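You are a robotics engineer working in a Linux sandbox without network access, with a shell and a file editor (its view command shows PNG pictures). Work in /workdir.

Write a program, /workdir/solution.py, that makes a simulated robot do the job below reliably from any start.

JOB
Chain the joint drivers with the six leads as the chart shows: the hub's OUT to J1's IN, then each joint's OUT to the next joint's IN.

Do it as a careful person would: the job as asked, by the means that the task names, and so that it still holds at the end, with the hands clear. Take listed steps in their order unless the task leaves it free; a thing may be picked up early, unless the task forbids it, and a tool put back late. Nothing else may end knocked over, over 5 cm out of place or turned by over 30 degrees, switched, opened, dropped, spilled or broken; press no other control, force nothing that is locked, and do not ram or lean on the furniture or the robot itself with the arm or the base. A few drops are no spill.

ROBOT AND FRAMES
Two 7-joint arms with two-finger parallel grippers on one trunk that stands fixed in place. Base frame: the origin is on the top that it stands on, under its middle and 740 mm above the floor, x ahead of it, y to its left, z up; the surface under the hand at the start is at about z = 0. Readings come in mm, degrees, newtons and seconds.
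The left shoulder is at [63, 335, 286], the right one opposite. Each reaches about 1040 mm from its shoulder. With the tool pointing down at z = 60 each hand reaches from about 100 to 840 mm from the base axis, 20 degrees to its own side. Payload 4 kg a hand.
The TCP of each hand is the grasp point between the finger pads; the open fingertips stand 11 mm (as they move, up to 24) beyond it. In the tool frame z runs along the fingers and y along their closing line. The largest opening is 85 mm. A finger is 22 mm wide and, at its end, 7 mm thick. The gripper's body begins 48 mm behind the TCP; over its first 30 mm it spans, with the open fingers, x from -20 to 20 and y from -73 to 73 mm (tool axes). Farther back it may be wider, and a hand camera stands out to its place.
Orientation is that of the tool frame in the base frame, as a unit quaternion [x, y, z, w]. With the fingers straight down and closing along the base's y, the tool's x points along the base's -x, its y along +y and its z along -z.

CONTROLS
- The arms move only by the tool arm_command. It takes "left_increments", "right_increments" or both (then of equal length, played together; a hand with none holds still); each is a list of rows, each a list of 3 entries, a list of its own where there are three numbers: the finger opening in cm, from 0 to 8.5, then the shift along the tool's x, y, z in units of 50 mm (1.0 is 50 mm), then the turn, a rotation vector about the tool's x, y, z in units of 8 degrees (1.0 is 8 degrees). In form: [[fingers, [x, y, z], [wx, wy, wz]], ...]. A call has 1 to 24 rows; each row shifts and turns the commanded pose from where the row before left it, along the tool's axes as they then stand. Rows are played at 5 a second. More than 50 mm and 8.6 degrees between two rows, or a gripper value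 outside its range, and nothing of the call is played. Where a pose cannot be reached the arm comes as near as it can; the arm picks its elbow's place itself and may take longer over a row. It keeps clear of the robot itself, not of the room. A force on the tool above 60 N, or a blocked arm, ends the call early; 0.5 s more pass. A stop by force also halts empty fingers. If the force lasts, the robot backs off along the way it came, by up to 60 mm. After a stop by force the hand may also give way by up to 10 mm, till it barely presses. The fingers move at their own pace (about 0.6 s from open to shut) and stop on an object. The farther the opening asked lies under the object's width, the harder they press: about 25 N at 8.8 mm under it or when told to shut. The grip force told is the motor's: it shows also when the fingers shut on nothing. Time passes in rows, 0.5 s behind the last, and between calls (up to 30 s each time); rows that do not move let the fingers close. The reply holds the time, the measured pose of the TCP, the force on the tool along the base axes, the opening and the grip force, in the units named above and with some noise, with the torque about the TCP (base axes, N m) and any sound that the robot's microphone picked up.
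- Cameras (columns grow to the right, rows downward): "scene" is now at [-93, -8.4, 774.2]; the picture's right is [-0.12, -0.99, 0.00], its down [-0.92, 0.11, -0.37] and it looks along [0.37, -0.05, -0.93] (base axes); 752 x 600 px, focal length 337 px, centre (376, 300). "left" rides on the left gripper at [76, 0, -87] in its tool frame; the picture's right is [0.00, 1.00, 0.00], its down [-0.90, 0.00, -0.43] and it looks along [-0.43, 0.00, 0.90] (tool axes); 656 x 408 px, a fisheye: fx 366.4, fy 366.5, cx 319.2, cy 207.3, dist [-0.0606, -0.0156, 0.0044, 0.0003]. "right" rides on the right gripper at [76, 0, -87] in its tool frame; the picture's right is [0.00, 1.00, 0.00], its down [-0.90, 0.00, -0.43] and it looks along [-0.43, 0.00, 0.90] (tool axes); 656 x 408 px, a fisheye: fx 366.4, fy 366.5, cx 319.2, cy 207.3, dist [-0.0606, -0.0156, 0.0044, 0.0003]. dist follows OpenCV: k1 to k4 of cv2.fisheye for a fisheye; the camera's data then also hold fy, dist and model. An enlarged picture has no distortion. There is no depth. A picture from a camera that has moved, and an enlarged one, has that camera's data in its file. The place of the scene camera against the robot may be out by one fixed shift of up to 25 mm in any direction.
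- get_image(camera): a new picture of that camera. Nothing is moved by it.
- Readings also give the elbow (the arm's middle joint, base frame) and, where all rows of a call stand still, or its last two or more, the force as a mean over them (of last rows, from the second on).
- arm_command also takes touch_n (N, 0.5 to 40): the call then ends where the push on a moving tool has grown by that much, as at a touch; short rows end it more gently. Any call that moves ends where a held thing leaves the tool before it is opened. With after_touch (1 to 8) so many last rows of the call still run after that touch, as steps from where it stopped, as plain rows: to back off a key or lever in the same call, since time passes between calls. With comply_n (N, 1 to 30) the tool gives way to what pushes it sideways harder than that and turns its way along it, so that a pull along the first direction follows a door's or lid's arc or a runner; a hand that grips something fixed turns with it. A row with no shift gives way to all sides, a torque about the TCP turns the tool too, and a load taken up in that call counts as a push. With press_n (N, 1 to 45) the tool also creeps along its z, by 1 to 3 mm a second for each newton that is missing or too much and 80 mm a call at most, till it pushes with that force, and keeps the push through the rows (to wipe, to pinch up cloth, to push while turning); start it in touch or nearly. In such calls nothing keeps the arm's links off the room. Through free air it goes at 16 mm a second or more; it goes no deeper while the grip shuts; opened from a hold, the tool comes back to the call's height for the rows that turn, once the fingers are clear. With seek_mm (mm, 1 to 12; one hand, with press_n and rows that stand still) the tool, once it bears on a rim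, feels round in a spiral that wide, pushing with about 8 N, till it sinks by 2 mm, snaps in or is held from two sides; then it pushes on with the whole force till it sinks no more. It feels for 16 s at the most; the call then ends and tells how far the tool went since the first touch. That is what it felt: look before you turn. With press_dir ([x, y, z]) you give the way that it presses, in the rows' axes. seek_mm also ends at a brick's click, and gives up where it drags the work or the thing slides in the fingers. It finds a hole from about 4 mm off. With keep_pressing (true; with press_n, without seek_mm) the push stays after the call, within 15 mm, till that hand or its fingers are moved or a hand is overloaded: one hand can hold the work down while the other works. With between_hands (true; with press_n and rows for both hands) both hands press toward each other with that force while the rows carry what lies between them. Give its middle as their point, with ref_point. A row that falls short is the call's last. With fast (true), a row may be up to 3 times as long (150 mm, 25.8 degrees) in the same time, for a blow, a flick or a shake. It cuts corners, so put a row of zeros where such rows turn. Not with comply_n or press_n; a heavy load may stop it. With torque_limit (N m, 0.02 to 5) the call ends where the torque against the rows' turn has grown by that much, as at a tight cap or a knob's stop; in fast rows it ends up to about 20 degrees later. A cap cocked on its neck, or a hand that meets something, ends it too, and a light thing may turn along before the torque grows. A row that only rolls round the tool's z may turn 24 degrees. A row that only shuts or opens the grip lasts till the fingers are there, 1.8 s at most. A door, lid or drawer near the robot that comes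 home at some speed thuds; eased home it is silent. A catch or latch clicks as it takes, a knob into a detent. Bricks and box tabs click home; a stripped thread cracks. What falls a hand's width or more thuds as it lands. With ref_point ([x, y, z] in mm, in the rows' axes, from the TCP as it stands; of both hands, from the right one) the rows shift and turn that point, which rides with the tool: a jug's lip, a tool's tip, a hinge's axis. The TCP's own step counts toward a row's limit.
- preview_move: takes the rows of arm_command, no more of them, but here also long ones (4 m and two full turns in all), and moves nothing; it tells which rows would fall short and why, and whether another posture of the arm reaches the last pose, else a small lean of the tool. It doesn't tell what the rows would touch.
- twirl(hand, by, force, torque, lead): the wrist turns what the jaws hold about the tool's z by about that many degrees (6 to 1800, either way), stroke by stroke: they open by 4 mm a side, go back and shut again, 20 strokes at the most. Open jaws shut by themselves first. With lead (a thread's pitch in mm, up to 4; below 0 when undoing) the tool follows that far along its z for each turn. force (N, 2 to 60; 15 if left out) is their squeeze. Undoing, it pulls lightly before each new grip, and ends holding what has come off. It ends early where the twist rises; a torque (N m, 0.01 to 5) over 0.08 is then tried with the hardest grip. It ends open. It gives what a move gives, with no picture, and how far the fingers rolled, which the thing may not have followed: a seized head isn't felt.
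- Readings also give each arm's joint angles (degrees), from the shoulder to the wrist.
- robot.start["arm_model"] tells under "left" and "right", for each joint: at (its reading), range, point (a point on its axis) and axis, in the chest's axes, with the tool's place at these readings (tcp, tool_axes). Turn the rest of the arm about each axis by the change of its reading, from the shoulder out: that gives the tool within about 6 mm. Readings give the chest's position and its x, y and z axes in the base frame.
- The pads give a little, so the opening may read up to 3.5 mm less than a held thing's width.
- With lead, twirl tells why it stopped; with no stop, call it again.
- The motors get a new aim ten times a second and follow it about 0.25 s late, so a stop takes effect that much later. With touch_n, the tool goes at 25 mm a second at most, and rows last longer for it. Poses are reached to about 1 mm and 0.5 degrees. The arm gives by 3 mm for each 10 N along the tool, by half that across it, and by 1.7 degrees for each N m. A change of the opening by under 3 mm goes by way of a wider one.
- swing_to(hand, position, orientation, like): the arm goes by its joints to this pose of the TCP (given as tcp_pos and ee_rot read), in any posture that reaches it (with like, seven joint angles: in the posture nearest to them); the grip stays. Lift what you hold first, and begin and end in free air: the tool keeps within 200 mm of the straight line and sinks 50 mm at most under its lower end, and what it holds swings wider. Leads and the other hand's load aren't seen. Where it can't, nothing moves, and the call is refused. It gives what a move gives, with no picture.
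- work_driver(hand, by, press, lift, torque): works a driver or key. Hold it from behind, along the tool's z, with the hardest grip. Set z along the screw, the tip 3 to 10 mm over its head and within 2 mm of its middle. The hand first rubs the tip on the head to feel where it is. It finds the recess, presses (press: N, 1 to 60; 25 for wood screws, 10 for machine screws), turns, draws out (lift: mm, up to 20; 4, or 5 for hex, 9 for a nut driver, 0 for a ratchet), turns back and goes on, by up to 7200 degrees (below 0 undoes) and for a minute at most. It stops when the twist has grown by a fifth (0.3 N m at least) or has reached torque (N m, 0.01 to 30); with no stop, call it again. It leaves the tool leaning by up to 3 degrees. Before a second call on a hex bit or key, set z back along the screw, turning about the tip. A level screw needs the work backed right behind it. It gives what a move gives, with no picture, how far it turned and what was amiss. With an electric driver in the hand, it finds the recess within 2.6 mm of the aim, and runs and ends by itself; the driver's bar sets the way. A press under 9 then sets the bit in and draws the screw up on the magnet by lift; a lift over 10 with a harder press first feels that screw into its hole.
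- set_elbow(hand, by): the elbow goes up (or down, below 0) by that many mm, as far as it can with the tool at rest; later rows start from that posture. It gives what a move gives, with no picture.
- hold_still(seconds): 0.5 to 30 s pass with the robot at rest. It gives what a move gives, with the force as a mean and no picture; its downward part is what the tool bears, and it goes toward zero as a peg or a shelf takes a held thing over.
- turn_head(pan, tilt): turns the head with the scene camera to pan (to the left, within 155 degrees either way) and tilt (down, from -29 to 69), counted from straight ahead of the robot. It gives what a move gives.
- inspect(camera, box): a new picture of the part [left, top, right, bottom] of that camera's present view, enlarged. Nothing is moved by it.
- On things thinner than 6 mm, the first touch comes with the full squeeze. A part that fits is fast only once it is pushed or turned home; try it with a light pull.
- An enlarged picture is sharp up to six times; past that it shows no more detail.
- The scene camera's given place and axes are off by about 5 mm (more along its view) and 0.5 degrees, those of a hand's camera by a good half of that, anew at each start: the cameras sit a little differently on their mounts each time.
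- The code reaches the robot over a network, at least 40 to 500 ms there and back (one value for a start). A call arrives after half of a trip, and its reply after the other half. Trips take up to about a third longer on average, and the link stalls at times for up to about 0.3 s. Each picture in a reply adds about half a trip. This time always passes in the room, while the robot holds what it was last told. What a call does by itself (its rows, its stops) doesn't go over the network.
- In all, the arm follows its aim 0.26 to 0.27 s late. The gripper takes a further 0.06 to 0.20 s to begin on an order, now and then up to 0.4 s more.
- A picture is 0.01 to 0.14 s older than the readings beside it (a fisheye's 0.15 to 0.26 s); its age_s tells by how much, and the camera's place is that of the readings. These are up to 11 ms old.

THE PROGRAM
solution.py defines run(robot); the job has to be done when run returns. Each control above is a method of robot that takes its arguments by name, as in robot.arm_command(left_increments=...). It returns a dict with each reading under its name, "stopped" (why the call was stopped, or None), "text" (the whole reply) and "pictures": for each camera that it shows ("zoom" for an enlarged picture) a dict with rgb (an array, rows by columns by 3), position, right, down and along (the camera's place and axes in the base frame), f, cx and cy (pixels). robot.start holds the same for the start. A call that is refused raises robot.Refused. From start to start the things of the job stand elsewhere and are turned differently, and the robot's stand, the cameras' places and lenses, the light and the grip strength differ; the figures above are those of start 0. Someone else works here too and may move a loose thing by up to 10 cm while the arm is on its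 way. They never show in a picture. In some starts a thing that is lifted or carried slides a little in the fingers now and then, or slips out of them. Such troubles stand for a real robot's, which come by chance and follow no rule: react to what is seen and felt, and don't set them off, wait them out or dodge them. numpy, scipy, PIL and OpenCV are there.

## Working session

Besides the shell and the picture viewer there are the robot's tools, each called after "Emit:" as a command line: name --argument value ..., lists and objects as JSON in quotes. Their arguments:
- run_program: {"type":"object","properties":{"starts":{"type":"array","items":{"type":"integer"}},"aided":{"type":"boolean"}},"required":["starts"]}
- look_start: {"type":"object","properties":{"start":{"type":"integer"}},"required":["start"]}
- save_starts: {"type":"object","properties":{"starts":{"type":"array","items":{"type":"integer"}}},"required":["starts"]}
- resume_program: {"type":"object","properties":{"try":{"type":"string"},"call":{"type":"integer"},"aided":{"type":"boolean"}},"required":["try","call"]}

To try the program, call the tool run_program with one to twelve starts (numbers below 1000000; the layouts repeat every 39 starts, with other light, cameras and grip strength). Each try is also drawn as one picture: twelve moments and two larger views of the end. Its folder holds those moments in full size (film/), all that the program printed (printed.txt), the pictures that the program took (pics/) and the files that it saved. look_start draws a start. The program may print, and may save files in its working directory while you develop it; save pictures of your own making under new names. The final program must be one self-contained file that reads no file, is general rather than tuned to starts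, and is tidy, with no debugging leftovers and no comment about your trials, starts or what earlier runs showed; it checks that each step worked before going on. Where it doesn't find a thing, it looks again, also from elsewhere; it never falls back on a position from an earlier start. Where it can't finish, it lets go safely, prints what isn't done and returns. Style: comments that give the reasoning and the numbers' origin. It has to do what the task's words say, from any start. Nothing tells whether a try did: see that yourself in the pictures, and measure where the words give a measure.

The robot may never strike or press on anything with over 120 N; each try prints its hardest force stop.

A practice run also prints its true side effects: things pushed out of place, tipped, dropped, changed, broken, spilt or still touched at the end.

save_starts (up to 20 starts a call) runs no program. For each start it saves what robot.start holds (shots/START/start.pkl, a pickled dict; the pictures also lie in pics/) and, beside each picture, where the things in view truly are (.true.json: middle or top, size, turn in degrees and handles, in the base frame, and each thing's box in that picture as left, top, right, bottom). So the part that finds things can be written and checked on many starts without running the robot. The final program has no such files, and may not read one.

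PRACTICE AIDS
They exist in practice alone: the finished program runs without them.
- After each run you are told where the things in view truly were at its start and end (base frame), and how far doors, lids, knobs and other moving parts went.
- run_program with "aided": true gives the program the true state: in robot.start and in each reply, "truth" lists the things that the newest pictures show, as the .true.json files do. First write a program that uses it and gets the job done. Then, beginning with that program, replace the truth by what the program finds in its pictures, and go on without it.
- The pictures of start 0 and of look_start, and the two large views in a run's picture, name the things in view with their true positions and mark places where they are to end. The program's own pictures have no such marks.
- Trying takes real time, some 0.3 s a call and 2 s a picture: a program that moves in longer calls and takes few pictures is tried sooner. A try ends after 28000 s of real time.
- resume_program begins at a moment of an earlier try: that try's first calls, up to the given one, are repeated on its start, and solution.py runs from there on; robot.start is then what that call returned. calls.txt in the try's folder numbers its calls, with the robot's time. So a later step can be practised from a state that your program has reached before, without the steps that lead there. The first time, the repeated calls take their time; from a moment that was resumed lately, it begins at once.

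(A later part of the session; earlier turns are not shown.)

```bash
cd /workdir && cat src/p2_see.py
```

```text
# ---------------------------------------------------------------------------- seeing

class Picture:
    """One picture with its camera; shift corrects the camera's given place."""

    def __init__(self, data, shift=(0.0, 0.0, 0.0)):
        self.data = data
        self.rgb = np.asarray(data["rgb"])
        self.eye = np.asarray(data["position"], float) + shift
        self.axes = np.array([data["right"], data["down"], data["along"]], float)

    def pixel(self, points):
        d = self.data
        x, y, z = np.moveaxis((np.asarray(points, float) - self.eye) @ self.axes.T, -1, 0)
        if d.get("dist") is None:
            scale = 1.0 / np.maximum(z, 1e-6)
        else:
            radius = np.maximum(np.hypot(x, y), 1e-9)
            angle = np.minimum(np.arctan2(radius, z), 1.3)
            scale = angle * np.polyval([*d["dist"][::-1], 1.0], angle ** 2) / radius
        return np.stack([d["cx"] + d["f"] * x * scale,
                         d["cy"] + (d.get("fy") or d["f"]) * y * scale], -1)

    def sample(self, points):
        """The colours at a grid of points, and which of the points the picture shows."""
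        uv = self.pixel(points).astype(np.float32)
        rgb = cv2.remap(self.rgb, uv[..., 0], uv[..., 1], cv2.INTER_LINEAR)
        height, width = self.rgb.shape[:2]
        seen = (uv >= 1).all(-1) & (uv[..., 0] < width - 2) & (uv[..., 1] < height - 2)
        return rgb.astype(np.float32), seen & rgb.any(-1)


class Plan:
    """A picture redrawn from straight above on a level plane: ahead is up, left is left."""

    def __init__(self, picture, middle, size, step, yaw=0.0):
        self.eye, self.step = picture.eye, step
        self.ahead, self.left = turn("z", yaw).T[:2]
        self.corner = np.asarray(middle, float) + (size[0] * self.ahead + size[1] * self.left) / 2
        rows, columns = np.mgrid[:int(size[0] / step) + 1, :int(size[1] / step) + 1]
        self.points = self.point(columns, rows)
        self.rgb, self.seen = picture.sample(self.points)

    def point(self, column, row):
        return self.corner - self.step * (np.multiply.outer(row, self.ahead)
                                          + np.multiply.outer(column, self.left))

    def cell(self, points):
        """Where points at any height show in the plan, as (column, row)."""
        rays = np.asarray(points, float) - self.eye
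        on_plane = self.eye + rays * ((self.corner[2] - self.eye[2]) / rays[..., 2:])
        return (self.corner - on_plane) @ np.array([self.left, self.ahead]).T / self.step

    def hide(self, points):
        """Leave out what lies within the outline of these points."""
        mask = np.zeros(self.seen.shape, np.uint8)
        cv2.fillConvexPoly(mask, cv2.convexHull(self.cell(points).round().astype(np.int32)), 1)
        self.seen &= mask == 0


def tint(rgb):
    """Two colour ratios and the brightness, as logarithms; the 6 calms the grain in the dark."""
    log = np.log(rgb + 6.0)
    return np.stack([log[..., 0] - log[..., 1], log[..., 2] - log[..., 1], log.mean(-1)], -1)


def wood_tint(picture, row):
    """The tint of the bench, which fills most of the strip in front of the boxes."""
    plan = Plan(picture, row.point(-120.0, 0.0, 0.0), (200, 700), 3.0, row.yaw)
    values = tint(plan.rgb[plan.seen])
    brownish = (values[:, 0] > 0.05) & (values[:, 0] < 0.4) & (values[:, 1] < -0.08)
    return np.median(values[brownish] if brownish.sum() > 50 else values, axis=0)


def colour_shares(rgb, seen, wood):
    """For each colour, how surely each sample shows it (0 to 1)."""
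    values = (tint(rgb) - wood).astype(np.float32)
    distances = []
    for pale, deep in np.array(list(COLOURS.values()), np.float32):
        offset, span = values[..., :2] - pale, deep - pale
        along = np.clip(offset @ span / (span @ span), 0, 1)
        distances.append(((offset - along[..., None] * span) ** 2).sum(-1))
    weights = np.exp((np.min(distances, axis=0) - distances) / (2 * 0.07 ** 2))
    shares = dict(zip(COLOURS, weights / weights.sum(0) * seen))
    # The fingers, the mast and the hub are as colourless as the white lead, but far darker.
    shares["white"] = shares["white"] * np.clip((values[..., 2] + 0.7) / 0.3, 0, 1)
    return shares


class Row:
    """The row of boxes: the middle of its front on the bench, its yaw, its labels from the left."""

    def __init__(self, middle, yaw, labels):
        self.middle, self.yaw, self.labels = np.array([*middle[:2], 0.0]), yaw, labels

    def point(self, ahead, left, z):
        return self.middle + turn("z", self.yaw) @ [ahead, left, z]

    def local(self, point):
        return (np.asarray(point) - self.middle) @ turn("z", self.yaw)

    def aside(self, socket):
        box, port = socket
        offset = 0.0 if box == "HUB" else SOCKET_ASIDE if port == "IN" else -SOCKET_ASIDE
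        return (3 - self.labels.index(box)) * BOX_PITCH + offset

    def seated(self, socket, colour=None):
        """A plug as it sits when it is home in this socket."""
        return Plug(colour, *self.point(0.0, self.aside(socket), SOCKET_Z), self.yaw, 1.0)


def label_templates():
    lines = [line.split() for line in FONT.strip().splitlines()]
    hub, letter, *digits = [np.array([[c == "#" for c in line] for line in glyph], np.float32)
                            for glyph in zip(*lines)]
    # The hub's print is light on dark, the drivers' is dark on orange.
    images = [hub] + [1 - np.hstack([letter, digit]) for digit in digits]
    templates = []
    for image in images:
        margin = 30 - image.shape[1]
        image = np.pad(np.kron(image, np.ones((2, 2), np.float32)), ((1, 1), (margin, margin)),
                       constant_values=float(image is not hub))
        templates.append(cv2.GaussianBlur(image, (0, 0), 1.0))
    return templates


def read_row(picture):
    """Find the seven labels in a scene picture. Returns a rough Row, or None."""
    templates = label_templates()
    for yaw in (0, 8, -8, 16, -16, 24, -24):
        plan = Plan(picture, (320.0, -50.0, BOX_TOP), (400, 1100), 1.0, yaw)
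        red = plan.rgb[..., 0] * plan.seen
        matches = np.array([cv2.matchTemplate(red, t, cv2.TM_CCOEFF_NORMED) for t in templates])
        best, spots, scores = matches.max(0), [], []
        for _ in BOXES:
            r, c = np.unravel_index(best.argmax(), best.shape)
            spots.append(plan.point(c + 29.5, r + 16.5))
            scores.append(matches[:, max(r - 3, 0):r + 4, max(c - 5, 0):c + 6].max((1, 2)))
            best[max(r - 30, 0):r + 31, max(c - 55, 0):c + 56] = -1
        order = np.argsort(-np.array(spots) @ plan.left)
        spots, scores = np.array(spots)[order], np.array(scores)[order]
        # Each label occurs once, which settles look-alikes such as 5 and 6.
        slots, names = linear_sum_assignment(-scores)
        stride, middle = np.polyfit(3 - np.arange(7), spots, 1)
        astray = spots - middle - np.outer(3 - np.arange(7), stride)
        if (scores[slots, names].min() > 0.6 and np.abs(astray).max() < 6
                and abs(np.linalg.norm(stride) - BOX_PITCH) < 6):
            yaw = np.degrees(np.arctan2(-stride[0], stride[1]))
            return Row(middle - LABEL_BEHIND_FACE * turn("z", yaw)[:, 0], yaw,
                       [BOXES[n] for n in names])
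    return None


def mount_error(picture, tcp, axes):
    """How far a hand camera really is from its given place, in tool axes, or None.

    The shut fingers show as two grey strips with a dark seam 2 mm wide between them.
    The seam's end is a known point of the tool, so what it seems to be off is the camera's.
    """
    y, z = np.meshgrid(np.arange(-16, 16, 0.1), SEAM_END + np.arange(-28, 20, 0.1))
    rgb, _ = picture.sample(tcp + np.stack([np.full_like(y, PAD_HALF), y, z], -1) @ axes.T)
    light = tint(rgb)[..., 2]
    strip = cv2.blur(light, (41, 1))
    contrast = np.minimum(np.roll(strip, 31, 1), np.roll(strip, -31, 1)) - cv2.blur(light, (19, 1))
    column = 55 + contrast[:200, 55:-55].mean(0).argmax()
    level = np.median(contrast[:200, column])
    if level < 0.2:
        return None
    end = np.cumsum(np.clip(contrast[:, column], 0, level) - level / 2).argmax()
    error = np.array([0.0, -y[0, column], SEAM_END - z[end, 0]])
    # One point tells nothing about a shift along the line of sight.
    sight = np.array([PAD_HALF, 0.0, SEAM_END]) - (picture.eye - tcp) @ axes
    return error - sight * (error @ sight) / (sight @ sight)


def find_sockets(picture, row):
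    """The drivers' sockets in a picture taken from above the row, as {socket: place}.

    They show as dark rectangles on orange. The whole pattern is first slid over the
    picture, since the rough row may be 35 mm out; then each rectangle is centred.
    """
    here = row.local(picture.eye)
    plan = Plan(picture, row.point(0.0, here[1], SOCKET_Z), (120, 340), 0.25, row.yaw)
    light = np.log(plan.rgb[..., 0] + 6.0)
    slope = -here[0] / (here[2] - SOCKET_Z)
    size = (np.array([SOCKET_SIZE[0], SOCKET_SIZE[1] * slope]) / plan.step).astype(int) | 1
    inside = cv2.blur(light, tuple(size))
    sides = [np.roll(cv2.blur(light, box), sign * shift, axis) for sign in (-1, 1)
             for box, shift, axis in (((9, size[1]), size[0] // 2 + 8, 1), ((size[0], 5), size[1] // 2 + 5, 0))]
    darker = np.clip(np.min(sides, axis=0) - inside, 0, 1.5) * plan.seen
    sockets = [(box, port) for box in BOXES[1:] for port in ("IN", "OUT")
               if abs(row.aside((box, port)) - here[1]) < 120]
    if len(sockets) < 2:
        return {}
    cells = [plan.cell(place(row.seated(s))).round().astype(int) for s in sockets]
    reach, wide = int(40 / plan.step), cv2.dilate(darker, np.ones((9, 9)))
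    votes = sum(wide[r - reach:r + reach + 1, c - reach:c + reach + 1] for c, r in cells)
    slide = np.array(np.unravel_index(votes.argmax(), votes.shape))[::-1] - reach
    found = {}
    for socket, (c, r) in zip(sockets, cells + slide):
        patch = darker[r - 14:r + 15, c - 14:c + 15]
        if patch.max() > 0.3:
            rows, columns = np.nonzero(patch > 0.85 * patch.max())
            found[socket] = plan.point(c - 14 + columns.mean(), r - 14 + rows.mean())
    return found


def fit_row(row, sightings):
    """The row laid through (socket, place) pairs, or None if they are too few or disagree."""
    for _ in range(3):
        if len(sightings) < 4:
            return None
        asides = np.array([row.aside(socket) for socket, _ in sightings])
        places = np.array([point[:2] for _, point in sightings])
        stride = np.polyfit(asides, places, 1)[0]
        stride /= np.linalg.norm(stride)
        middles = places - np.outer(asides, stride)
        astray = np.linalg.norm(middles - np.median(middles, axis=0), axis=1)
        if astray.max() < 2.5:
            return Row(middles.mean(0), np.degrees(np.arctan2(-stride[0], stride[1])), row.labels)
        sightings = [s for s, miss in zip(sightings, astray) if miss < astray.max()]
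    return None


def corners(part):
    rear, front, rear_w, front_w, rear_h, front_h = part
    return np.array([(x, side * w, up * h) for x, w, h in ((rear, rear_w, rear_h), (front, front_w, front_h))
                     for side in (-1, 1) for up in (-1, 1)])


def on_plug(plug, points):
    """Points given in the plug's axes, in the base frame."""
    c, s = np.cos(np.radians(plug.heading)), np.sin(np.radians(plug.heading))
    return np.asarray(points, float) @ [[c, s, 0], [-s, c, 0], [0, 0, 1]] + place(plug)


def drawn_out(plug, mm):
    x, y, _ = on_plug(plug, [-mm, 0.0, 0.0])
    return plug._replace(x=x, y=y)


def body_middle(plug):
    return on_plug(plug, [-12.0, 0.0, 0.0])


def gap(plug, other):
    return float(np.linalg.norm((body_middle(plug) - body_middle(other))[:2]))


class PlugFinder:
    """Lays the outline of a plug, as the camera would see it, over the colours of a plan."""

    PARTS = np.array([corners(part) for part in (NOSE, BODY, BOOT, TAIL)])
    HALO = corners((-24.0, 4.0, 12.5, 12.5, 6.5, 6.5))

    def __init__(self, plan, wood):
        self.plan = plan
        self.shares = colour_shares(plan.rgb, plan.seen, wood)

    def outline(self, plug, shapes):
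        """Masks of the shapes in a window round the plug, and that window."""
        cells = self.plan.cell(on_plug(plug, shapes))
        limit = self.plan.seen.shape[::-1]
        low = np.clip(np.floor(cells.min((0, 1))).astype(int) - 1, 0, np.subtract(limit, 1))
        high = np.clip(np.ceil(cells.max((0, 1))).astype(int) + 2, low + 1, limit)
        masks = []
        for shape in cells:
            # Drawn three times as fine and shrunk, so that the fit moves by less than a cell.
            fine = np.zeros(3 * (high - low)[::-1], np.uint8)
            hull = cv2.convexHull(np.round((shape - low) * 48 + 16).astype(np.int32))
            cv2.fillConvexPoly(fine, hull, 255, shift=4)
            masks.append(cv2.resize(fine, tuple(high - low), interpolation=cv2.INTER_AREA)
                         .astype(np.float32) / 255)
        return masks, np.s_[low[1]:high[1], low[0]:high[0]]

    def evidence(self, plug):
        """Square mm that speak for this pose: lead colour on the body, bare metal on the nose."""
        (nose, *rest), window = self.outline(plug, self.PARTS)
        coloured = np.max(rest, axis=0)
        own, wood, metal = (self.shares[name][window] for name in (plug.colour, "wood", "white"))
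        nose_fit = metal - wood - (own if plug.colour != "white" else 0)
        total = (coloured * (own - wood)).sum() + 0.7 * (nose * (1 - coloured) * nose_fit).sum()
        return total * self.plan.step ** 2

    def refine(self, plug, finest):
        """Nudge the plug forward, sideways and round its middle while the evidence grows."""
        best, stride = self.evidence(plug), 2.0
        while stride >= finest:
            moved = False
            for forward, left, swing in ((1, 0, 0), (0, 1, 0), (0, 0, 1)):
                for size in (stride, -stride):
                    # 3 degrees round the body's middle, 12 mm back, are 0.63 mm at the origin.
                    x, y, _ = on_plug(plug, [forward * size, (left + 0.63 * swing) * size, 0])
                    trial = plug._replace(x=x, y=y, heading=wrap(plug.heading + 3 * swing * size))
                    value = self.evidence(trial)
                    if value > best:
                        plug, best, moved = trial, value, True
                        break
            if not moved:
                stride /= 2
        return plug

    def rate(self, plug):
        """The plug with its score: 1 if its colour fills body and boot and the bench surrounds it."""
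        (nose, body, boot, _, halo), window = self.outline(plug, np.vstack([self.PARTS, [self.HALO]]))
        own, wood = self.shares[plug.colour][window], self.shares["wood"][window]
        others = sum(self.shares[name][window] for name in LEADS if name != plug.colour)

        def mean(mask, values):
            return (mask * values).sum() / max(mask.sum(), 1.0)

        # A cable across the body hides a quarter of it at most, so most of it has to show the colour.
        rim = halo * (1 - np.max([nose, body, boot], axis=0))
        return plug._replace(score=float(
            mean(body, own) * (1 + mean(body, others)) - mean(rim, 1 - wood - others)
            - 0.25 * mean(nose * (1 - body), wood) - 0.3 * mean(boot * (1 - body), 1 - own - others)))

    def find(self, colour, finest=0.5):
        """All plugs of this colour that lie on the plan's plane, the surest first."""
        plan, own = self.plan, self.shares[colour]
        # A body fills a 12 mm square, which no cable does, but not a 40 mm one.
        small, large = (cv2.blur(own, (int(mm / plan.step) | 1,) * 2) for mm in (12, 40))
        thick = np.where(large < 0.62, small, 0)
        found = []
        for _ in range(10):
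            r, c = np.unravel_index(thick.argmax(), thick.shape)
            if thick[r, c] < 0.55:
                break
            cv2.circle(thick, (int(c), int(r)), int(14 / plan.step), 0, -1)
            guesses = [Plug(colour, *(plan.point(c, r) + ahead * turn("z", heading)[:, 0]), heading, 0.0)
                       for heading in range(-180, 180, 20) for ahead in (6, 12, 18)]
            # The two ends look much alike, above all on the white plug, so both ways round are fitted.
            first = max(guesses, key=self.evidence)
            second = max((g for g in guesses if abs(wrap(g.heading - first.heading)) > 120), key=self.evidence)
            found.append(self.rate(max((self.refine(g, finest) for g in (first, second)), key=self.evidence)))
        plugs = []
        for plug in sorted(found, key=lambda p: -p.score):
            if plug.score > 0.45 and all(gap(plug, other) > 14 for other in plugs):
                plugs.append(plug)
        return plugs

    def proud(self, home):
        """How far a plug stands out from its home in a socket, or None if it isn't there."""
        def fit(mm):
            masks, window = self.outline(drawn_out(home, mm), self.PARTS[1:3])
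            mask = np.max(masks, axis=0)
            return (mask * self.shares[home.colour][window]).sum() / mask.sum()

        out = max(np.arange(-3, 14, 0.5), key=fit)
        return float(out) if fit(out) > 0.55 else None

    def follow(self, plug):
        """Follow the cable from a plug's boot. Returns its course, 5 mm to a step, and where it shows."""
        own = self.shares[plug.colour]
        # Where another lead lies over it, it most likely runs on beneath that one.
        either = own + 0.3 * sum(self.shares[name] for name in LEADS if name != plug.colour)
        course, shows, heading = [on_plug(plug, [-30.0, 0.0, 2.0 - LYING_Z])], [False], plug.heading
        bends = np.arange(-40, 41, 4)
        while len(course) < 26:
            ways = -np.array([turn("z", heading + bend)[:, 0] for bend in bends])
            cells = self.plan.cell(course[-1] + np.arange(3, 14)[:, None, None] * ways).astype(np.float32)
            values = cv2.remap(either, cells[..., 0], cells[..., 1], cv2.INTER_LINEAR).mean(0)
            best = (cv2.blur(values, (1, 5)).ravel() - np.abs(bends) / 400).argmax()
            if values[best] < 0.15:
                break
            heading += bends[best]
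            course.append(course[-1] + 5 * ways[best])
            shows.append(values[best] > 0.55)
        return np.array(course), shows


class Clutter:
    """What lies round one plug, apart from that plug and its own stretch of cable.

    The cable of a lead that is plugged in hangs up to 42 mm over the bench. Caught between the
    fingers it hooks on the pads and tears its plug out, so it counts for much more than a loose one.
    """

    def __init__(self, finder, plug, spans):
        self.finder, self.plug, plan = finder, plug, finder.plan
        self.course, self.shows = finder.follow(plug)
        # The plug's outline is taken 2 mm wide all round, for its blurred edge.
        swollen = np.array([corners(np.add(part, (-2, 2, 2, 2, 0, 0))) for part in (NOSE, BODY, BOOT)])
        parts, window = finder.outline(plug, swollen)
        nose, itself = np.zeros((2, *plan.seen.shape), np.uint8)
        nose[window], itself[window] = parts[0] > 0.5, np.max(parts, axis=0) > 0.5
        cv2.polylines(itself, [plan.cell(self.course).round().astype(np.int32)], False, 1, round(9 / plan.step))

        def wider_than(mm, layer):
            return cv2.morphologyEx(layer.astype(np.uint8), cv2.MORPH_OPEN, np.ones((round(mm / plan.step),) * 2)) > 0

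        self.loose, self.hanging = np.zeros((2, *plan.seen.shape), bool)
        for name in LEADS:
            # The nose is as colourless as the white lead.
            shows = (finder.shares[name] > 0.6) & ((itself if name == plug.colour else nose * (name == "white")) == 0)
            # A colour fringe is thinner than a cable's 4 mm, a patch of glare wider than a plug's 15.
            shows = wider_than(2, shows) & ~wider_than(30, shows)
            low, high = spans.get(name, (0, 0))
            hangs = (plan.points[..., 1] > low) & (plan.points[..., 1] < high)
            self.hanging |= shows & hangs
            self.loose |= shows & ~hangs
        self.plugs = wider_than(9, self.loose | self.hanging)

    def holds(self):
        """(handle, back) for each place to grip: the body, the nose, and the cable every 10 mm.

        On the cable, the handle is where the plug would lie if the cable ran straight on from there.
        """
        holds = [(self.plug, back) for back in (14, 17, 20, 23, 3)]
        for i in range(3, len(self.course) - 2, 2):
            if all(self.shows[i - 1:i + 1]):
                dx, dy, _ = self.course[i - 2] - self.course[i + 2]
                handle = Plug(self.plug.colour, *self.course[i, :2], LYING_Z, np.degrees(np.arctan2(dy, dx)), 0.0)
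                holds.append((drawn_out(handle, -30 - 5 * i), 30 + 5 * i))
        return holds

    def area(self, layer, points):
        """Square mm of a layer that show within the outline of these points."""
        (mask,), window = self.finder.outline(Plug(None, 0.0, 0.0, 0.0, 0.0, 0.0), np.array([points]))
        return float((mask * layer[window]).sum()) * self.finder.plan.step ** 2

    def in_the_way(self, handle, back, pitch=0, goal=None):
        """The cost of what fingers meet that grip this far back and then slide to the goal."""
        def space(half_width, top):
            lean = np.tan(np.radians(pitch))
            box = [(x - back + lean * z, y, z - LYING_Z)
                   for x in (-13, 13) for y in (-half_width, half_width) for z in (4, top)]
            return np.vstack([on_plug(place_, box) for place_ in (handle, goal or handle)])

        # On the body the tips pass over loose cables beside it; on the cable they would pinch them.
        return (min(self.area(self.hanging, space(16, 42)), 80) / 2.5
                + self.area(self.loose, space(7 if back < 25 else 15, 12)) / 8
                + self.area(self.plugs, space(20, 12)) / 10)

    def covers(self, plug, back):
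        """Square mm of other leads that lie over the plug ahead of fingers that grip this far back."""
        box = [(x, y, z) for x in (max(11 - back, BOOT[0]), 12) for y in (-10, 10) for z in (0, 30)]
        flat = np.multiply(box, (1, 0.6, 0.2))
        return self.area(self.hanging, on_plug(plug, box)) + self.area(self.loose, on_plug(plug, flat))

    def crossed(self, spot):
        """Square mm of hanging cable in a strip from the plug to this spot."""
        return self.area(self.hanging, np.vstack([on_plug(p, corners(BODY)) for p in (self.plug, spot)]))

    def crowding(self, spot):
        """The cost of picking the plug up again from this spot."""
        unseen = self.area(~self.finder.plan.seen, on_plug(spot, corners((-34, 12, 12, 12, 0, 0))))
        near = self.area(self.loose | self.hanging, on_plug(spot, corners((-40, 14, 26, 26, 0, 0))))
        return self.in_the_way(spot, 17) + self.covers(spot, 17) / 10 + near / 100 + unseen / 200
```

```bash
cd /workdir && cat sm.py; cat mo.py; cat ends.py; ls; python3 sm.py 016_start0,016_start3,016_start10
```

```text
import sys,re
# one line per attempt
for run in sys.argv[1].split(','):
    lo=int(sys.argv[2]) if len(sys.argv)>2 else 0; hi=int(sys.argv[3]) if len(sys.argv)>3 else 999
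    print('==',run); cur=None; out=[]; t=0; n=0
    for i,l in enumerate(open(f'runs/{run}/dev.log')):
        m=re.match(r'\s+#(\d+) t(\d+)',l)
        if m: n,t=m.groups()
        if l.startswith('> plug_in'): cur=[f'{len(out)} L{i+1} #{n} t{t}']; out.append(cur)
        if cur is None: continue
        if l.startswith('> pick'):
            m=re.search(r'M\((\S+) (\w)\w+ (\w+)\((\S+?)\.\d,(\S+?)\.\d,\d+,h(\S+?)\.\d,s(\S+?)\) \(\'(\w+)\', \'(\w)\w+\'\) G\((\S+), (\S+), (\w)\w+\) (\w)',l); c,a,col,x,y,h,sc,b,p,bk,pi,rv,d=m.groups()
            cur.append(f'{a} {col}({x},{y},h{h},{sc}) {b}{p} c{c} g{bk}/{pi}{"R" if rv=="T" else ""} {"dir" if d=="T" else "stg"}')
        if l.startswith('< pick False'): cur.append('MISS')
        if l.startswith('< look_closely None'): cur.append('NOTSEEN')
        if l.startswith('< slide_out'): m=re.search(r'\w+\((\S+?)\.\d,(\S+?)\.\d',l[18:]); cur.append(f'slide({m.group(1)},{m.group(2)})')
        if l.startswith('> put_down'): cur.append('ROLL' if 'roll' in l else 'put')
        if l.startswith('> fetch'): cur.append('FETCH')
        if 'leant' in l: cur.append(f'LEANT#{n}')
        if l.startswith('PRINT Stop') or 'Traceback' in l: cur.append(l.strip())
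        if l.startswith('> push_home'): cur.append('PUSH')
        if l.startswith('< proud None'): cur.append('GONE')
        if l.startswith('< insert'): cur.append('in' if 'True' in l else 'NOT-IN')
        if 'heard: pop' in l: cur.append(f'POP#{n}')
        if 'left the tool' in l: cur.append(f'slip#{n}')
        if 'changed by as' in l: cur.append(f'touch#{n}')
        if 'passed its limit' in l: cur.append(f'FORCE#{n}')
        if 'seek_mm' in l: cur.append('seek')
        if re.search(r't\d+ swing',l): cur.append('~')
    for c in out[lo:hi]: print(' '.join(c))
import sys,cv2,numpy as np,glob,re
# mo.py RUN n n n ... : montage of the pictures taken at these dev.log call numbers (nearest later picture)
run=sys.argv[1]
log=[int(m.group(1)) for m in re.finditer(r'#(\d+) (?:get_image|inspect)',open(f'runs/{run}/dev.log').read())]
pics=[f for f in sorted(glob.glob(f'runs/{run}/pics/*.png'),key=lambda f:int(f.split('/')[-1].split('_')[0])) if not f.split('/')[-1].startswith('000')]
ims=[]
for n in map(int,sys.argv[2:]):
    i=next(i for i,k in enumerate(log) if k>=n)
    im=cv2.resize(cv2.imread(pics[i]),(656,408),interpolation=cv2.INTER_AREA); cv2.putText(im,f'#{log[i]}',(5,400),0,0.7,(0,255,0),2); ims.append(im); print(log[i],pics[i])
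if len(ims)%2: ims.append(ims[0]*0)
cv2.imwrite('tmp/m.png',np.vstack([np.hstack(ims[i:i+2]) for i in range(0,len(ims),2)]))
import cv2,numpy as np,sys
run=sys.argv[1]; ims=[]
for s in sys.argv[2:]:
    im=cv2.imread(f'runs/{run}_start{s}/end.png'); h,w=im.shape[:2]
    im=cv2.resize(im[int(h*.12):int(h*.80),int(w*.03):int(w*.99)],(640,328),interpolation=cv2.INTER_AREA); cv2.putText(im,s,(5,24),0,0.8,(0,160,0),2); ims.append(im)
while len(ims)%2: ims.append(ims[0]*0)
cv2.imwrite('tmp/m.png',np.vstack([np.hstack(ims[i:i+2]) for i in range(0,len(ims),2)]))
bak
build.sh
cam.py
ed.py
ends.py
lg.sh
lib0.py
lib1.py
main.py
mo.py
pics
runs
shots
sm.py
solution.py
src
start0
tmp
== 016_start0
0 L29 #25 t53 r whi(166,102,h-16,0.89) HUBO c0.5 g17/0 dir in
1 L70 #50 t106 r whi(160,42,h-56,0.89) J1I c0.5 g17/0 dir in
2 L118 #82 t161 r blu(210,-53,h1,0.98) J1O c0.5 g17/0 dir in
3 L166 #112 t208 ~ ~ PRINT Stopped: no hand gets at the blue plug ~
== 016_start3
0 L23 #19 t40 r whi(116,114,h27,0.87) HUBO c2.5 g23/10 dir in
1 L64 #44 t91 r whi(162,61,h-51,0.81) J1I c0.5 g17/0 dir in
2 L101 #65 t133 r blu(216,-27,h-18,0.92) J1O c0.5 g17/0 dir in
3 L140 #88 t173 r blu(232,22,h-15,0.90) J2I c23.5 g115/10R stg slide(217,90)
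4 L172 #107 t209 r blu(199,126,h37,0.80) J2I c0.5 g17/0 dir in
5 L213 #131 t256 r yel(167,-70,h7,0.87) J2O c0.5 g17/0 dir in
6 L252 #154 t299 r yel(178,-125,h-61,0.83) J3I c1.5 g23/0 dir in
7 L289 #175 t342 ~ ~ l gre(169,-192,h9,0.94) J4I c0.5 g17/0 dir in
8 L335 #205 t403 l gre(177,-253,h-61,0.92) J3O c0.5 g17/0 dir seek in
9 L379 #233 t457 l pur(220,-302,h-30,0.94) J4O c0.5 g17/0 dir in
10 L416 #254 t498 l pur(183,-277,h-58,0.90) J5I c0.5 g17/0 dir in
11 L455 #277 t540 ~ ~ r red(211,213,h3,0.84) J6I c8.6 g23/10 dir FETCH touch#310
12 L503 #312 t645 ~ ~ l red(196,-303,h-9,0.46) J5O c18.7 g45/10R stg MISS
13 L546 #343 t704 l red(194,-309,h-12,0.63) J5O c3.5 g17/0R dir touch#368 put
14 L590 #373 t763 l red(225,-347,h6,0.76) J5O c16.5 g23/0R dir touch#398 MISS
15 L629 #400 t809 l red(209,-353,h-10,0.61) J6I c8.1 g23/0R dir seek in
16 L675 #429 t874 l red(225,-385,h-37,0.91) J5O c1.5 g23/0 dir in ~ ~ ~
== 016_start10
0 L27 #23 t47 r whi(74,122,h24,0.86) HUBO c2.5 g23/10 dir in
1 L68 #48 t96 r whi(96,68,h-52,0.77) J1I c14.8 g55/0 stg slide(67,109)
2 L99 #66 t128 r whi(64,101,h-69,0.84) J1I c0.5 g17/0 dir touch#78 MISS
3 L125 #80 t154 r whi(63,102,h-68,0.84) J1I c6.0 g14/-10 dir slide(56,120) in
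4 L167 #103 t198 r blu(171,69,h-6,0.96) J2I c0.5 g17/0 dir in
5 L205 #125 t234 r blu(179,11,h-17,0.90) J1O c16.8 g55/20 stg slide(160,17)
6 L234 #141 t259 r blu(161,10,h-23,0.90) J1O c16.2 g45/20 stg put
7 L265 #158 t291 r blu(193,-26,h-24,0.89) J1O c4.0 g14/-10R dir in
8 L313 #189 t346 r yel(181,-87,h-26,0.84) J2O c2.5 g23/10 dir in
9 L354 #214 t386 ~ ~ l yel(162,-135,h-51,0.85) J3I c0.5 g17/0 dir in
10 L405 #249 t452 l gre(103,-185,h-11,0.94) J4I c0.5 g17/0 dir in
11 L446 #274 t492 l gre(95,-240,h-68,0.92) J3O c0.5 g17/0 dir in
12 L493 #305 t541 l pur(170,-339,h-11,0.89) J4O c12.0 g14/10R stg put
13 L535 #334 t586 l pur(177,-237,h3,0.95) J4O c2.5 g23/10 dir in
14 L587 #369 t637 l pur(136,-299,h-61,0.89) J5I c16.2 g65/-10 stg slide(129,-249)
15 L624 #393 t668 l pur(131,-249,h-59,0.91) J5I c9.0 g14/-10 stg put
16 L691 #446 t732 l pur(154,-224,h-40,0.94) J5I c5.5 g23/10R dir in
17 L741 #479 t784 ~ ~ r red(125,202,h-0,0.90) J5O c9.7 g17/-10 stg FETCH touch#520
18 L797 #522 t881 ~ ~ l red(139,-158,h26,0.90) J5O c10.0 g20/-10 stg slide(126,-173) put
19 L847 #556 t941 l red(116,-187,h13,0.92) J5O c5.5 g23/10R dir seek in
20 L909 #601 t1015 l red(86,-141,h60,0.95) J6I c18.2 g85/20 stg slide(52,-151)
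21 L940 #619 t1043 l red(49,-147,h73,0.92) J6I c0.5 g17/0 dir in PRINT Stopped: dev time limit ~
```

```bash
cd /workdir && python3 ends.py 016 0 3 10 16 18 25 && python3 sm.py 016_start9,016_start12,016_start16,016_start18,016_start25
```

```text
== 016_start9
0 L23 #19 t27 r whi(147,113,h3,0.92) J1I c0.5 g17/0 dir in PUSH
1 L80 #57 t87 r whi(155,184,h12,0.92) HUBO c0.5 g17/0 dir in
2 L119 #79 t121 r blu(155,75,h11,0.88) J2I c2.5 g23/10 dir in
3 L159 #103 t154 r blu(176,8,h-20,0.87) J1O c15.0 g3/0R stg touch#115 MISS
4 L184 #117 t176 r blu(176,8,h-22,0.88) J1O c15.9 g14/-10R dir touch#130 MISS
5 L211 #132 t204 r blu(176,8,h-22,0.86) J1O c19.8 g14/10 stg touch#144 MISS
6 L237 #146 t227 r blu(176,8,h-23,0.87) J1O c22.0 g3/0R stg touch#158 MISS
7 L263 #160 t249 r blu(177,7,h-23,0.87) J1O c27.2 g14/-10R dir touch#173 MISS
8 L290 #175 t279 r blu(177,7,h-24,0.86) J1O c29.0 g3/0R stg touch#188 MISS
9 L317 #190 t308 r blu(178,7,h-24,0.87) J1O c32.5 g14/10 stg touch#202 MISS
10 L343 #204 t331 r blu(178,6,h-24,0.86) J1O c35.0 g3/-10R stg touch#216 MISS
11 L369 #218 t354 r blu(179,6,h-25,0.86) J1O c38.3 g85/30 stg slide(191,22)
12 L400 #235 t381 r blu(194,27,h-20,0.85) J1O c14.3 g14/-10 dir touch#246 MISS
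13 L425 #248 t397 ~ ~ l blu(200,27,h-20,0.83) J1O c14.5 g3/-20 stg touch#268 MISS PRINT Stopped: the blue lead won't go in ~
== 016_start12
0 L27 #23 t29 r whi(202,125,h22,0.89) J1I c0.5 g17/0 dir in
1 L68 #48 t72 r whi(181,175,h34,0.91) HUBO c0.5 g17/0 dir in
2 L107 #71 t108 r blu(169,3,h5,0.97) J1O c2.5 g23/10 dir seek in
3 L154 #102 t153 NOTSEEN
4 L177 #117 t165 NOTSEEN r blu(246,66,h-21,0.62) J2I c23.4 g145/10 stg slide(218,130)
5 L218 #145 t199 r blu(247,118,h6,0.81) J2I c46.8 g55/0 stg touch#160 slide(214,131)
6 L252 #165 t226 r blu(215,130,h11,0.80) J2I c2.2 g20/0 dir in
7 L294 #190 t260 r yel(154,-91,h-7,0.88) J3I c0.5 g17/0 dir in
8 L341 #221 t302 r yel(222,13,h26,0.82) J2O c0.5 g17/0 dir in
9 L382 #246 t338 ~ ~ l gre(162,-144,h-1,0.93) J4I c0.5 g17/0 dir in
10 L430 #278 t392 l gre(164,-200,h-63,0.89) J3O c0.5 g17/0 dir seek in
11 L478 #310 t440 l pur(201,-237,h-5,0.94) J4O c0.5 g17/0 dir in
12 L519 #335 t477 l pur(187,-249,h-62,0.85) J5I c0.5 g17/0 dir in
13 L562 #362 t517 ~ ~ r red(201,317,h12,0.94) J6I c3.5 g17/0R dir FETCH touch#400
14 L615 #402 t614 r red(214,-173,h-0,0.93) J6I c2.5 g23/10 dir seek in
15 L665 #435 t666 ~ ~ l red(239,-243,h-5,0.84) J5O c16.2 g85/0 stg slide(229,-226)
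16 L706 #463 t714 l red(227,-243,h-16,0.95) J5O c16.2 g85/0 stg slide(160,-222)
17 L738 #481 t738 ~ ~ ~ ~ ~ ~ ~ ~ l red(158,-260,h-36,0.92) J5O c16.8 g75/-10 stg slide(166,-241)
18 L921 #650 t842 ~ ~ ~ ~ ~ ~ ~ ~ l red(157,-255,h-43,0.91) J5O c15.2 g45/-10 stg put
19 L1072 #787 t966 l red(172,-269,h-37,0.91) J5O c10.0 g14/20 stg put
20 L1150 #851 t1005 l red(166,-263,h-33,0.91) J5O c10.0 g14/20 stg put
21 L1225 #912 t1042 l red(168,-263,h-31,0.91) J5O c9.0 g14/10 stg put
22 L1295 #968 t1081 l red(169,-262,h-31,0.91) J5O c9.0 g14/10 stg put PRINT Stopped: dev time limit ~
== 016_start16
0 L24 #20 t44 r whi(127,111,h0,0.83) HUBO c0.5 g17/0 dir in
1 L65 #45 t92 r whi(138,49,h-58,0.81) J1I c11.0 g14/30 stg put
2 L95 #62 t127 r whi(163,76,h-46,0.85) J1I c0.5 g17/0 dir in
3 L133 #83 t166 r blu(163,-37,h-29,0.90) J1O c2.5 g23/10 dir seek in
4 L175 #109 t210 NOTSEEN
5 L209 #135 t240 NOTSEEN r blu(254,48,h-6,0.70) J2I c49.2 g75/10 stg touch#173 slide(232,93)
6 L262 #175 t295 r blu(252,66,h3,0.80) J2I c19.9 g115/20 stg slide(218,77)
7 L294 #193 t324 r blu(223,85,h12,0.80) J2I c5.7 g23/-10 dir in
8 L332 #214 t359 r yel(179,-95,h0,0.83) J2O c0.5 g17/0 dir in
9 L374 #240 t402 ~ ~ l yel(180,-137,h-65,0.83) J3I c0.5 g17/0 dir in
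10 L420 #270 t462 l gre(142,-188,h-13,0.92) J4I c0.5 g17/0 dir in
11 L460 #294 t501 l gre(135,-241,h-69,0.91) J3O c0.5 g17/0 dir in
12 L499 #317 t541 l pur(217,-241,h-27,0.93) J4O c0.5 g17/0 dir seek in
13 L543 #345 t589 l pur(197,-290,h-52,0.90) J5I c0.5 g17/0 dir in
14 L580 #366 t625 ~ ~ r red(180,222,h18,0.84) J6I c2.5 g23/10 dir FETCH touch#401
15 L630 #403 t726 ~ ~ l red(196,-300,h-3,0.86) J6I c4.7 g23/0R dir slide(198,-320) seek in
16 L689 #443 t804 l red(211,-364,h-38,0.91) J5O c3.5 g17/0R dir in ~ ~ ~
== 016_start18
0 L29 #25 t44 r whi(143,118,h-17,0.87) HUBO c0.5 g17/0 dir in
1 L76 #56 t102 r whi(132,55,h-66,0.85) J1I c2.0 g14/-20 dir in
2 L121 #85 t153 r blu(230,-48,h-3,0.97) J1O c0.5 g17/0 dir in PUSH
3 L186 #131 t227 NOTSEEN
4 L202 #138 t234 NOTSEEN r blu(240,11,h0,0.47) J2I c46.2 g45/0 stg touch#155 touch#158 slide(234,-58)
5 L239 #162 t270 r blu(238,3,h6,0.51) J2I c16.8 g75/10 stg touch#196 slide(228,-13)
6 L291 #200 t324 r blu(238,4,h6,0.51) J2I c16.8 g75/10 stg touch#227 slide(229,-13)
7 L336 #231 t368 r blu(238,4,h7,0.49) J2I c16.8 g75/10 stg touch#265 slide(229,-13)
8 L388 #269 t420 r blu(237,4,h8,0.51) J2I c16.2 g65/10 stg touch#294 slide(209,-16)
9 L431 #298 t462 r blu(238,4,h8,0.51) J2I c16.8 g75/10 stg touch#330 slide(228,-13)
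10 L481 #334 t512 r blu(238,4,h9,0.52) J2I c16.5 g65/10 stg touch#358 slide(211,-17)
11 L523 #362 t553 r blu(238,5,h11,0.51) J2I c16.2 g65/10 stg touch#382 slide(210,-15)
12 L561 #386 t589 r blu(238,4,h9,0.53) J2I c16.6 g65/10 stg touch#406 slide(210,-16)
13 L599 #410 t624 NOTSEEN PRINT Stopped: the blue lead won't go in ~
== 016_start25
0 L33 #29 t48 r whi(220,72,h-11,0.87) J1I c0.5 g17/0 dir in
1 L79 #59 t95 r whi(235,125,h12,0.89) HUBO c0.5 g17/0 dir in
2 L126 #90 t136 r blu(201,-49,h2,0.98) J1O c0.5 g17/0 dir in
3 L172 #120 t173 ~ ~ ~ ~ ~ ~ ~ ~ ~ ~ PRINT Stopped: no loose blue plug can be found ~
```

View /workdir/tmp/m.png

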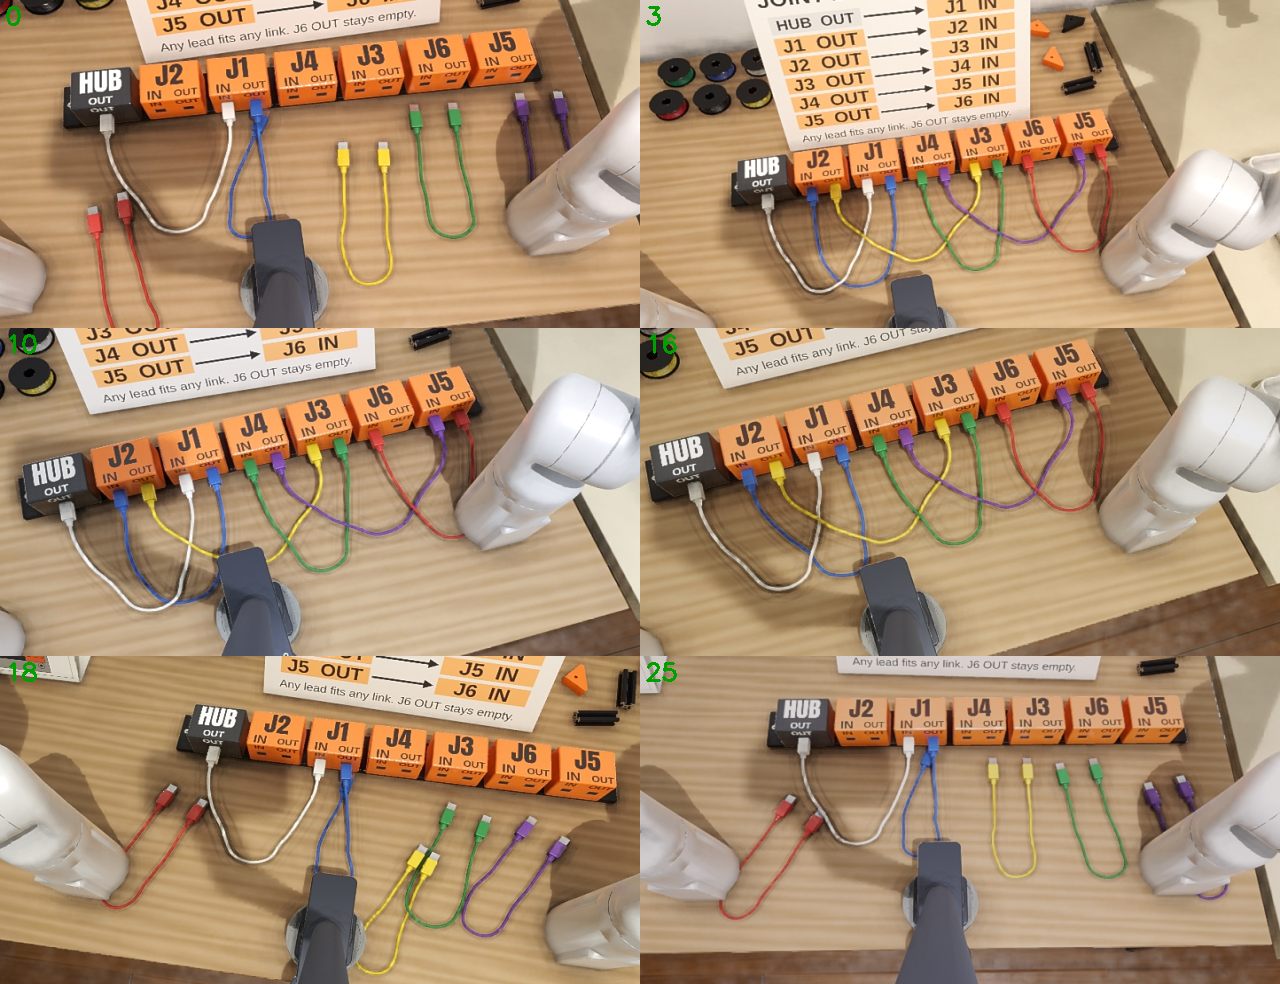

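```bash
cd /workdir && python3 sm.py 016_start31,016_start27,016_start36,016_start34 && python3 mo.py 016_start9 103 107 218 222 235 239 && grep -n "touch\|changed by" runs/016_start9/dev.log | sed -n 1,60p | grep "changed by" | cut -c1-150
```

```text
== 016_start31
0 L27 #23 t35 r whi(193,57,h-20,0.85) J1I c0.5 g17/0 dir in
1 L72 #52 t84 r whi(232,117,h-6,0.86) HUBO c0.5 g17/0 dir in
2 L113 #77 t122 r blu(213,-38,h7,0.98) J1O c0.5 g17/0 dir in
3 L158 #106 t165 NOTSEEN
4 L175 #115 t172 NOTSEEN r blu(253,30,h-6,0.49) J2I c47.2 g45/-10 stg touch#133 slide(240,99)
5 L210 #137 t202 NOTSEEN
6 L247 #165 t230 NOTSEEN r blu(251,50,h-1,0.60) J2I c47.2 g45/-10 stg touch#207 slide(236,98)
7 L306 #211 t284 NOTSEEN
8 L323 #219 t291 NOTSEEN r blu(251,58,h1,0.49) J2I c48.8 g75/10 stg touch#239 slide(217,94)
9 L360 #243 t321 r blu(251,64,h4,0.69) J2I c40.8 g115/0R stg slide(233,93)
10 L402 #271 t362 r blu(241,90,h14,0.81) J2I c24.2 g55/10 stg slide(239,110)
11 L438 #293 t395 r blu(238,111,h18,0.79) J2I c0.5 g17/0 dir in
12 L481 #319 t433 r yel(212,-100,h-31,0.82) J2O c0.5 g17/0 dir in
13 L524 #346 t476 ~ ~ l yel(145,-135,h-74,0.80) J3I c0.5 g17/0 dir touch#367 MISS
14 L558 #369 t518 l yel(146,-135,h-74,0.80) J3I c6.0 g14/-10 dir in
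15 L602 #396 t563 l gre(129,-196,h37,0.87) J3O c7.9 g17/0R dir touch#418 MISS
16 L637 #420 t594 l gre(140,-231,h3,0.92) J4I c7.9 g17/0R dir touch#439 MISS
17 L670 #441 t628 l gre(128,-195,h38,0.87) J3O c12.3 g3/0 stg put touch#463
18 L708 #465 t665 l gre(183,-223,h-14,0.71) J4I c7.1 g23/-10 dir touch#478 MISS
19 L735 #480 t686 l gre(183,-223,h-14,0.73) J4I c11.8 g23/0 dir touch#493 MISS
20 L762 #495 t706 l gre(183,-223,h-14,0.71) J4I c13.8 g14/-20 dir touch#506 MISS
21 L787 #508 t725 l gre(183,-224,h-13,0.70) J4I c15.9 g55/10 stg slide(164,-219)
22 L817 #524 t749 l gre(166,-220,h-12,0.89) J4I c1.3 g20/0 dir in
23 L865 #555 t793 l gre(183,-245,h-54,0.88) J3O c0.5 g17/0 dir slip#572
24 L897 #576 t822 l gre(199,-244,h-50,0.85) J3O c16.8 g95/0 stg slide(206,-195)
25 L927 #592 t846 l gre(195,-203,h-52,0.86) J3O c3.3 g17/0 dir touch#608 in
26 L972 #620 t889 l pur(204,-276,h-20,0.93) J5I c0.5 g17/0 dir in
27 L1013 #645 t925 l pur(228,-171,h28,0.88) J4O c3.7 g23/-20 dir slide(228,-171) seek seek NOT-IN put touch#687
28 L1074 #689 t1014 l pur(253,-193,h6,0.85) J4O c14.8 g55/0 stg slide(219,-201)
29 L1107 #708 t1042 l pur(218,-195,h11,0.93) J4O c0.5 g17/0 dir in
30 L1149 #733 t1079 ~ ~ PRINT Stopped: dev time limit ~
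== 016_start27
0 L25 #21 t45 r whi(144,44,h-17,0.87) HUBO c5.5 g23/10R dir in
1 L68 #48 t105 r whi(180,-53,h-54,0.86) J1I c0.8 g17/0 dir touch#60 seek in
2 L111 #75 t154 r blu(204,-28,h-32,0.88) J1O c0.5 g17/0 dir in
3 L152 #100 t194 r blu(247,24,h8,0.97) J2I c33.4 g115/10R stg slide(228,27)
4 L187 #122 t228 r blu(231,36,h17,0.99) J2I c19.8 g115/20 stg slide(211,35)
5 L222 #143 t262 r blu(214,47,h27,0.98) J2I c0.5 g17/0 dir in
6 L264 #168 t301 r yel(227,-105,h11,0.88) J2O c0.5 g17/0 dir in
7 L307 #195 t344 ~ ~ l yel(236,-155,h-44,0.84) J3I c2.0 g14/-20 dir in
8 L355 #227 t404 l gre(211,-208,h10,0.94) J4I c0.5 g17/0 dir in
9 L396 #252 t442 l gre(224,-262,h-40,0.93) J3O c0.5 g17/0 dir in
10 L438 #278 t483 l pur(200,-328,h34,0.89) J4O c2.5 g23/10 dir in
11 L482 #306 t522 l pur(241,-333,h-43,0.86) J5I c10.0 g14/-20 stg put
12 L529 #340 t564 l pur(202,-218,h-32,0.77) J5I c25.4 g95/10 stg touch#367 slide(150,-170)
13 L574 #371 t605 l pur(152,-214,h-51,0.91) J5I c13.0 g3/10 stg put
14 L605 #388 t638 l pur(159,-225,h-22,0.93) J5I c5.6 g23/10 dir in
15 L650 #416 t679 ~ ~ r red(161,189,h64,0.89) J5O c8.0 g14/0 stg FETCH touch#450
16 L699 #452 t777 ~ ~ l red(207,-409,h35,0.88) J5O c10.0 g14/20 stg put
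17 L735 #474 t826 l red(131,-277,h47,0.93) J6I c13.5 g17/20R stg put
18 L867 #592 t901 l red(221,-285,h58,0.72) J5O c9.0 g14/-10 stg put
19 L928 #639 t949 ~ l red(147,-288,h23,0.92) J6I c13.0 g14/20R stg slide(141,-307) put
20 L1024 #719 t1018 l red(219,-287,h60,0.78) J5O c9.0 g14/-10 stg put
21 L1087 #768 t1069 ~ PRINT Stopped: dev time limit ~
== 016_start36
0 L28 #22 t44 r whi(110,45,h16,0.85) HUBO c10.0 g14/20 stg put
1 L60 #41 t86 r whi(151,84,h-0,0.88) HUBO c0.5 g17/0 dir in
2 L98 #62 t126 ~ ~ l whi(106,-27,h-86,0.82) J1I c15.0 g3/30 stg put
3 L149 #100 t187 l whi(160,81,h-40,0.84) J1I c0.5 g17/0 dir in
4 L187 #121 t227 l blu(207,-19,h16,0.98) J1O c2.3 g17/0 dir in
5 L224 #142 t263 l blu(252,66,h6,0.86) J2I c43.4 g115/0R stg slide(234,97)
6 L254 #159 t295 l blu(240,94,h16,0.75) J2I c15.8 g55/10 stg slide(224,105)
7 L285 #176 t327 l blu(225,108,h23,0.76) J2I c0.5 g17/0 dir in
8 L325 #199 t365 l yel(187,-96,h3,0.87) J2O c0.5 g17/0 dir in
9 L366 #224 t408 l yel(187,-122,h-60,0.83) J3I c0.5 g17/0 dir in
10 L403 #245 t448 l gre(126,-163,h3,0.95) J4I c0.5 g17/0 dir in
11 L440 #266 t484 l gre(137,-226,h-68,0.91) J3O c0.5 g17/0 dir in
12 L477 #287 t522 l pur(191,-296,h-16,0.87) J4O c3.5 g17/0R dir in
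13 L523 #317 t580 l pur(170,-299,h-65,0.84) J5I c15.8 g75/0 stg slide(161,-282)
14 L645 #426 t643 l pur(161,-281,h-64,0.88) J5I c14.8 g55/0 stg slide(151,-264)
15 L741 #508 t698 l pur(152,-263,h-63,0.90) J5I c10.0 g14/-20 stg put
16 L817 #570 t748 l pur(183,-223,h-45,0.91) J5I c0.5 g17/0 dir in
17 L857 #593 t788 ~ ~ r red(179,207,h0,0.87) J6I c2.7 g23/10 dir FETCH
18 L913 #636 t893 ~ ~ ~ ~ ~ ~ ~ ~ r red(133,-279,h-10,0.96) J5O c12.0 g14/40 stg put touch#676
19 L969 #678 t996 ~ ~ l red(165,-301,h-2,0.94) J5O c11.5 g17/30 stg put
20 L1012 #707 t1047 l red(170,-301,h3,0.93) J5O c12.0 g14/10R stg put
21 L1052 #733 t1090 PRINT Stopped: dev time limit ~
== 016_start34
0 L25 #21 t49 r whi(122,96,h-6,0.72) HUBO c0.5 g17/0 dir in
1 L65 #45 t98 ~ ~ ~ ~ ~ ~ l whi(129,36,h-65,0.75) J1I c12.0 g14/40 stg put touch#78
2 L113 #80 t189 ~ ~ r whi(165,79,h-43,0.80) J1I c0.5 g17/0 dir in
3 L156 #106 t247 r blu(212,-6,h-18,0.91) J1O c0.5 g17/0 dir in
4 L194 #128 t285 NOTSEEN
5 L212 #138 t296 NOTSEEN r blu(233,44,h-4,0.82) J2I c41.5 g23/-10 dir slide(229,64) seek in
6 L261 #169 t348 r yel(193,-124,h-3,0.89) J3I c2.5 g23/10 dir in
7 L305 #197 t395 r yel(218,-48,h24,0.88) J2O c0.5 g17/0 dir in
8 L342 #218 t434 ~ ~ l gre(160,-179,h3,0.93) J4I c0.5 g17/0 dir in
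9 L384 #244 t490 l gre(162,-242,h-63,0.90) J3O c0.5 g17/0 dir in
10 L424 #268 t533 l pur(193,-303,h-9,0.89) J4O c3.5 g17/0R dir in
11 L463 #291 t584 l pur(173,-290,h-63,0.87) J5I c15.2 g45/-10 stg put
12 L576 #391 t660 l pur(158,-248,h-48,0.92) J5I c9.0 g14/-10 stg put
13 L649 #450 t717 l pur(172,-233,h-41,0.94) J5I c0.5 g17/0 dir in
14 L687 #471 t756 ~ ~ r red(176,206,h-18,0.86) J6I c2.5 g23/10 dir FETCH touch#504
15 L735 #506 t856 ~ ~ l red(192,-301,h-9,0.84) J6I c3.5 g17/0R dir slide(182,-283) seek in
16 L797 #549 t942 l red(194,-341,h-35,0.87) J5O c3.5 g17/0R dir in ~ ~ ~
104 runs/016_start9/pics/126_right.png
107 runs/016_start9/pics/129_right.png
223 runs/016_start9/pics/259_right.png
223 runs/016_start9/pics/259_right.png
239 runs/016_start9/pics/276_right.png
239 runs/016_start9/pics/276_right.png
179:   #115 t171 arm_c r {'touch_n': 6} [174.5   8.4  32.5] F [ 0.8 -0.4  1.2] w 22.0 q [101  40  42 124 -49  35 -43] stopped in row 13 (right hand): 
206:   #130 t199 arm_c r {'touch_n': 6} [157.9  16.6  38.6] F [-0.4 -0.1  0. ] w 21.7 q [115  42  46 122 -38  33 -66] stopped in row 13 (right hand): 
232:   #144 t222 arm_c r {'touch_n': 6} [168.4  11.6  35.3] F [ 0.6 -0.3  1.2] w 21.9 q [ 65  35   2 123 -27  26 119] stopped in row 13 (right hand): 
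258:   #158 t245 arm_c r {'touch_n': 6} [176.2   8.2  32.7] F [ 1.  -0.3  2.1] w 22.3 q [108  45  54 124 -58  42 -37] stopped in row 14 (right hand): 
285:   #173 t274 arm_c r {'touch_n': 6} [157.7  16.2  38.4] F [0.  0.2 1. ] w 21.6 q [116  43  48 122 -38  34 -66] stopped in row 13 (right hand): the
312:   #188 t304 arm_c r {'touch_n': 6} [176.6   8.3  33.3] F [ 0.5 -0.3  1.7] w 22.4 q [107  44  52 124 -57  41 -39] stopped in row 14 (right hand): 
338:   #202 t326 arm_c r {'touch_n': 6} [170.1  12.   35.7] F [0.7 0.  1.1] w 21.6 q [ 76  35  17 124 -42  30 132] stopped in row 14 (right hand): the
364:   #216 t350 arm_c r {'touch_n': 6} [172.6   9.5  35. ] F [0.4 0.3 1.2] w 21.6 q [114  44  49 123 -42  34 -61] stopped in row 14 (right hand): the
420:   #246 t392 arm_c r {'touch_n': 6} [175.8  35.   38.5] F [-0.1 -0.7  1.5] w 21.6 q [ 98  38  24 118 -10  28  90] stopped in row 13 (right hand): 
454:   #268 t429 arm_c l {'touch_n': 6} [188.6  31.7  34.6] F [ 0.4 -0.4  1.4] w 22.2 q [110  37  36 142  41  -5  78] stopped in row 12 (left hand): t
```

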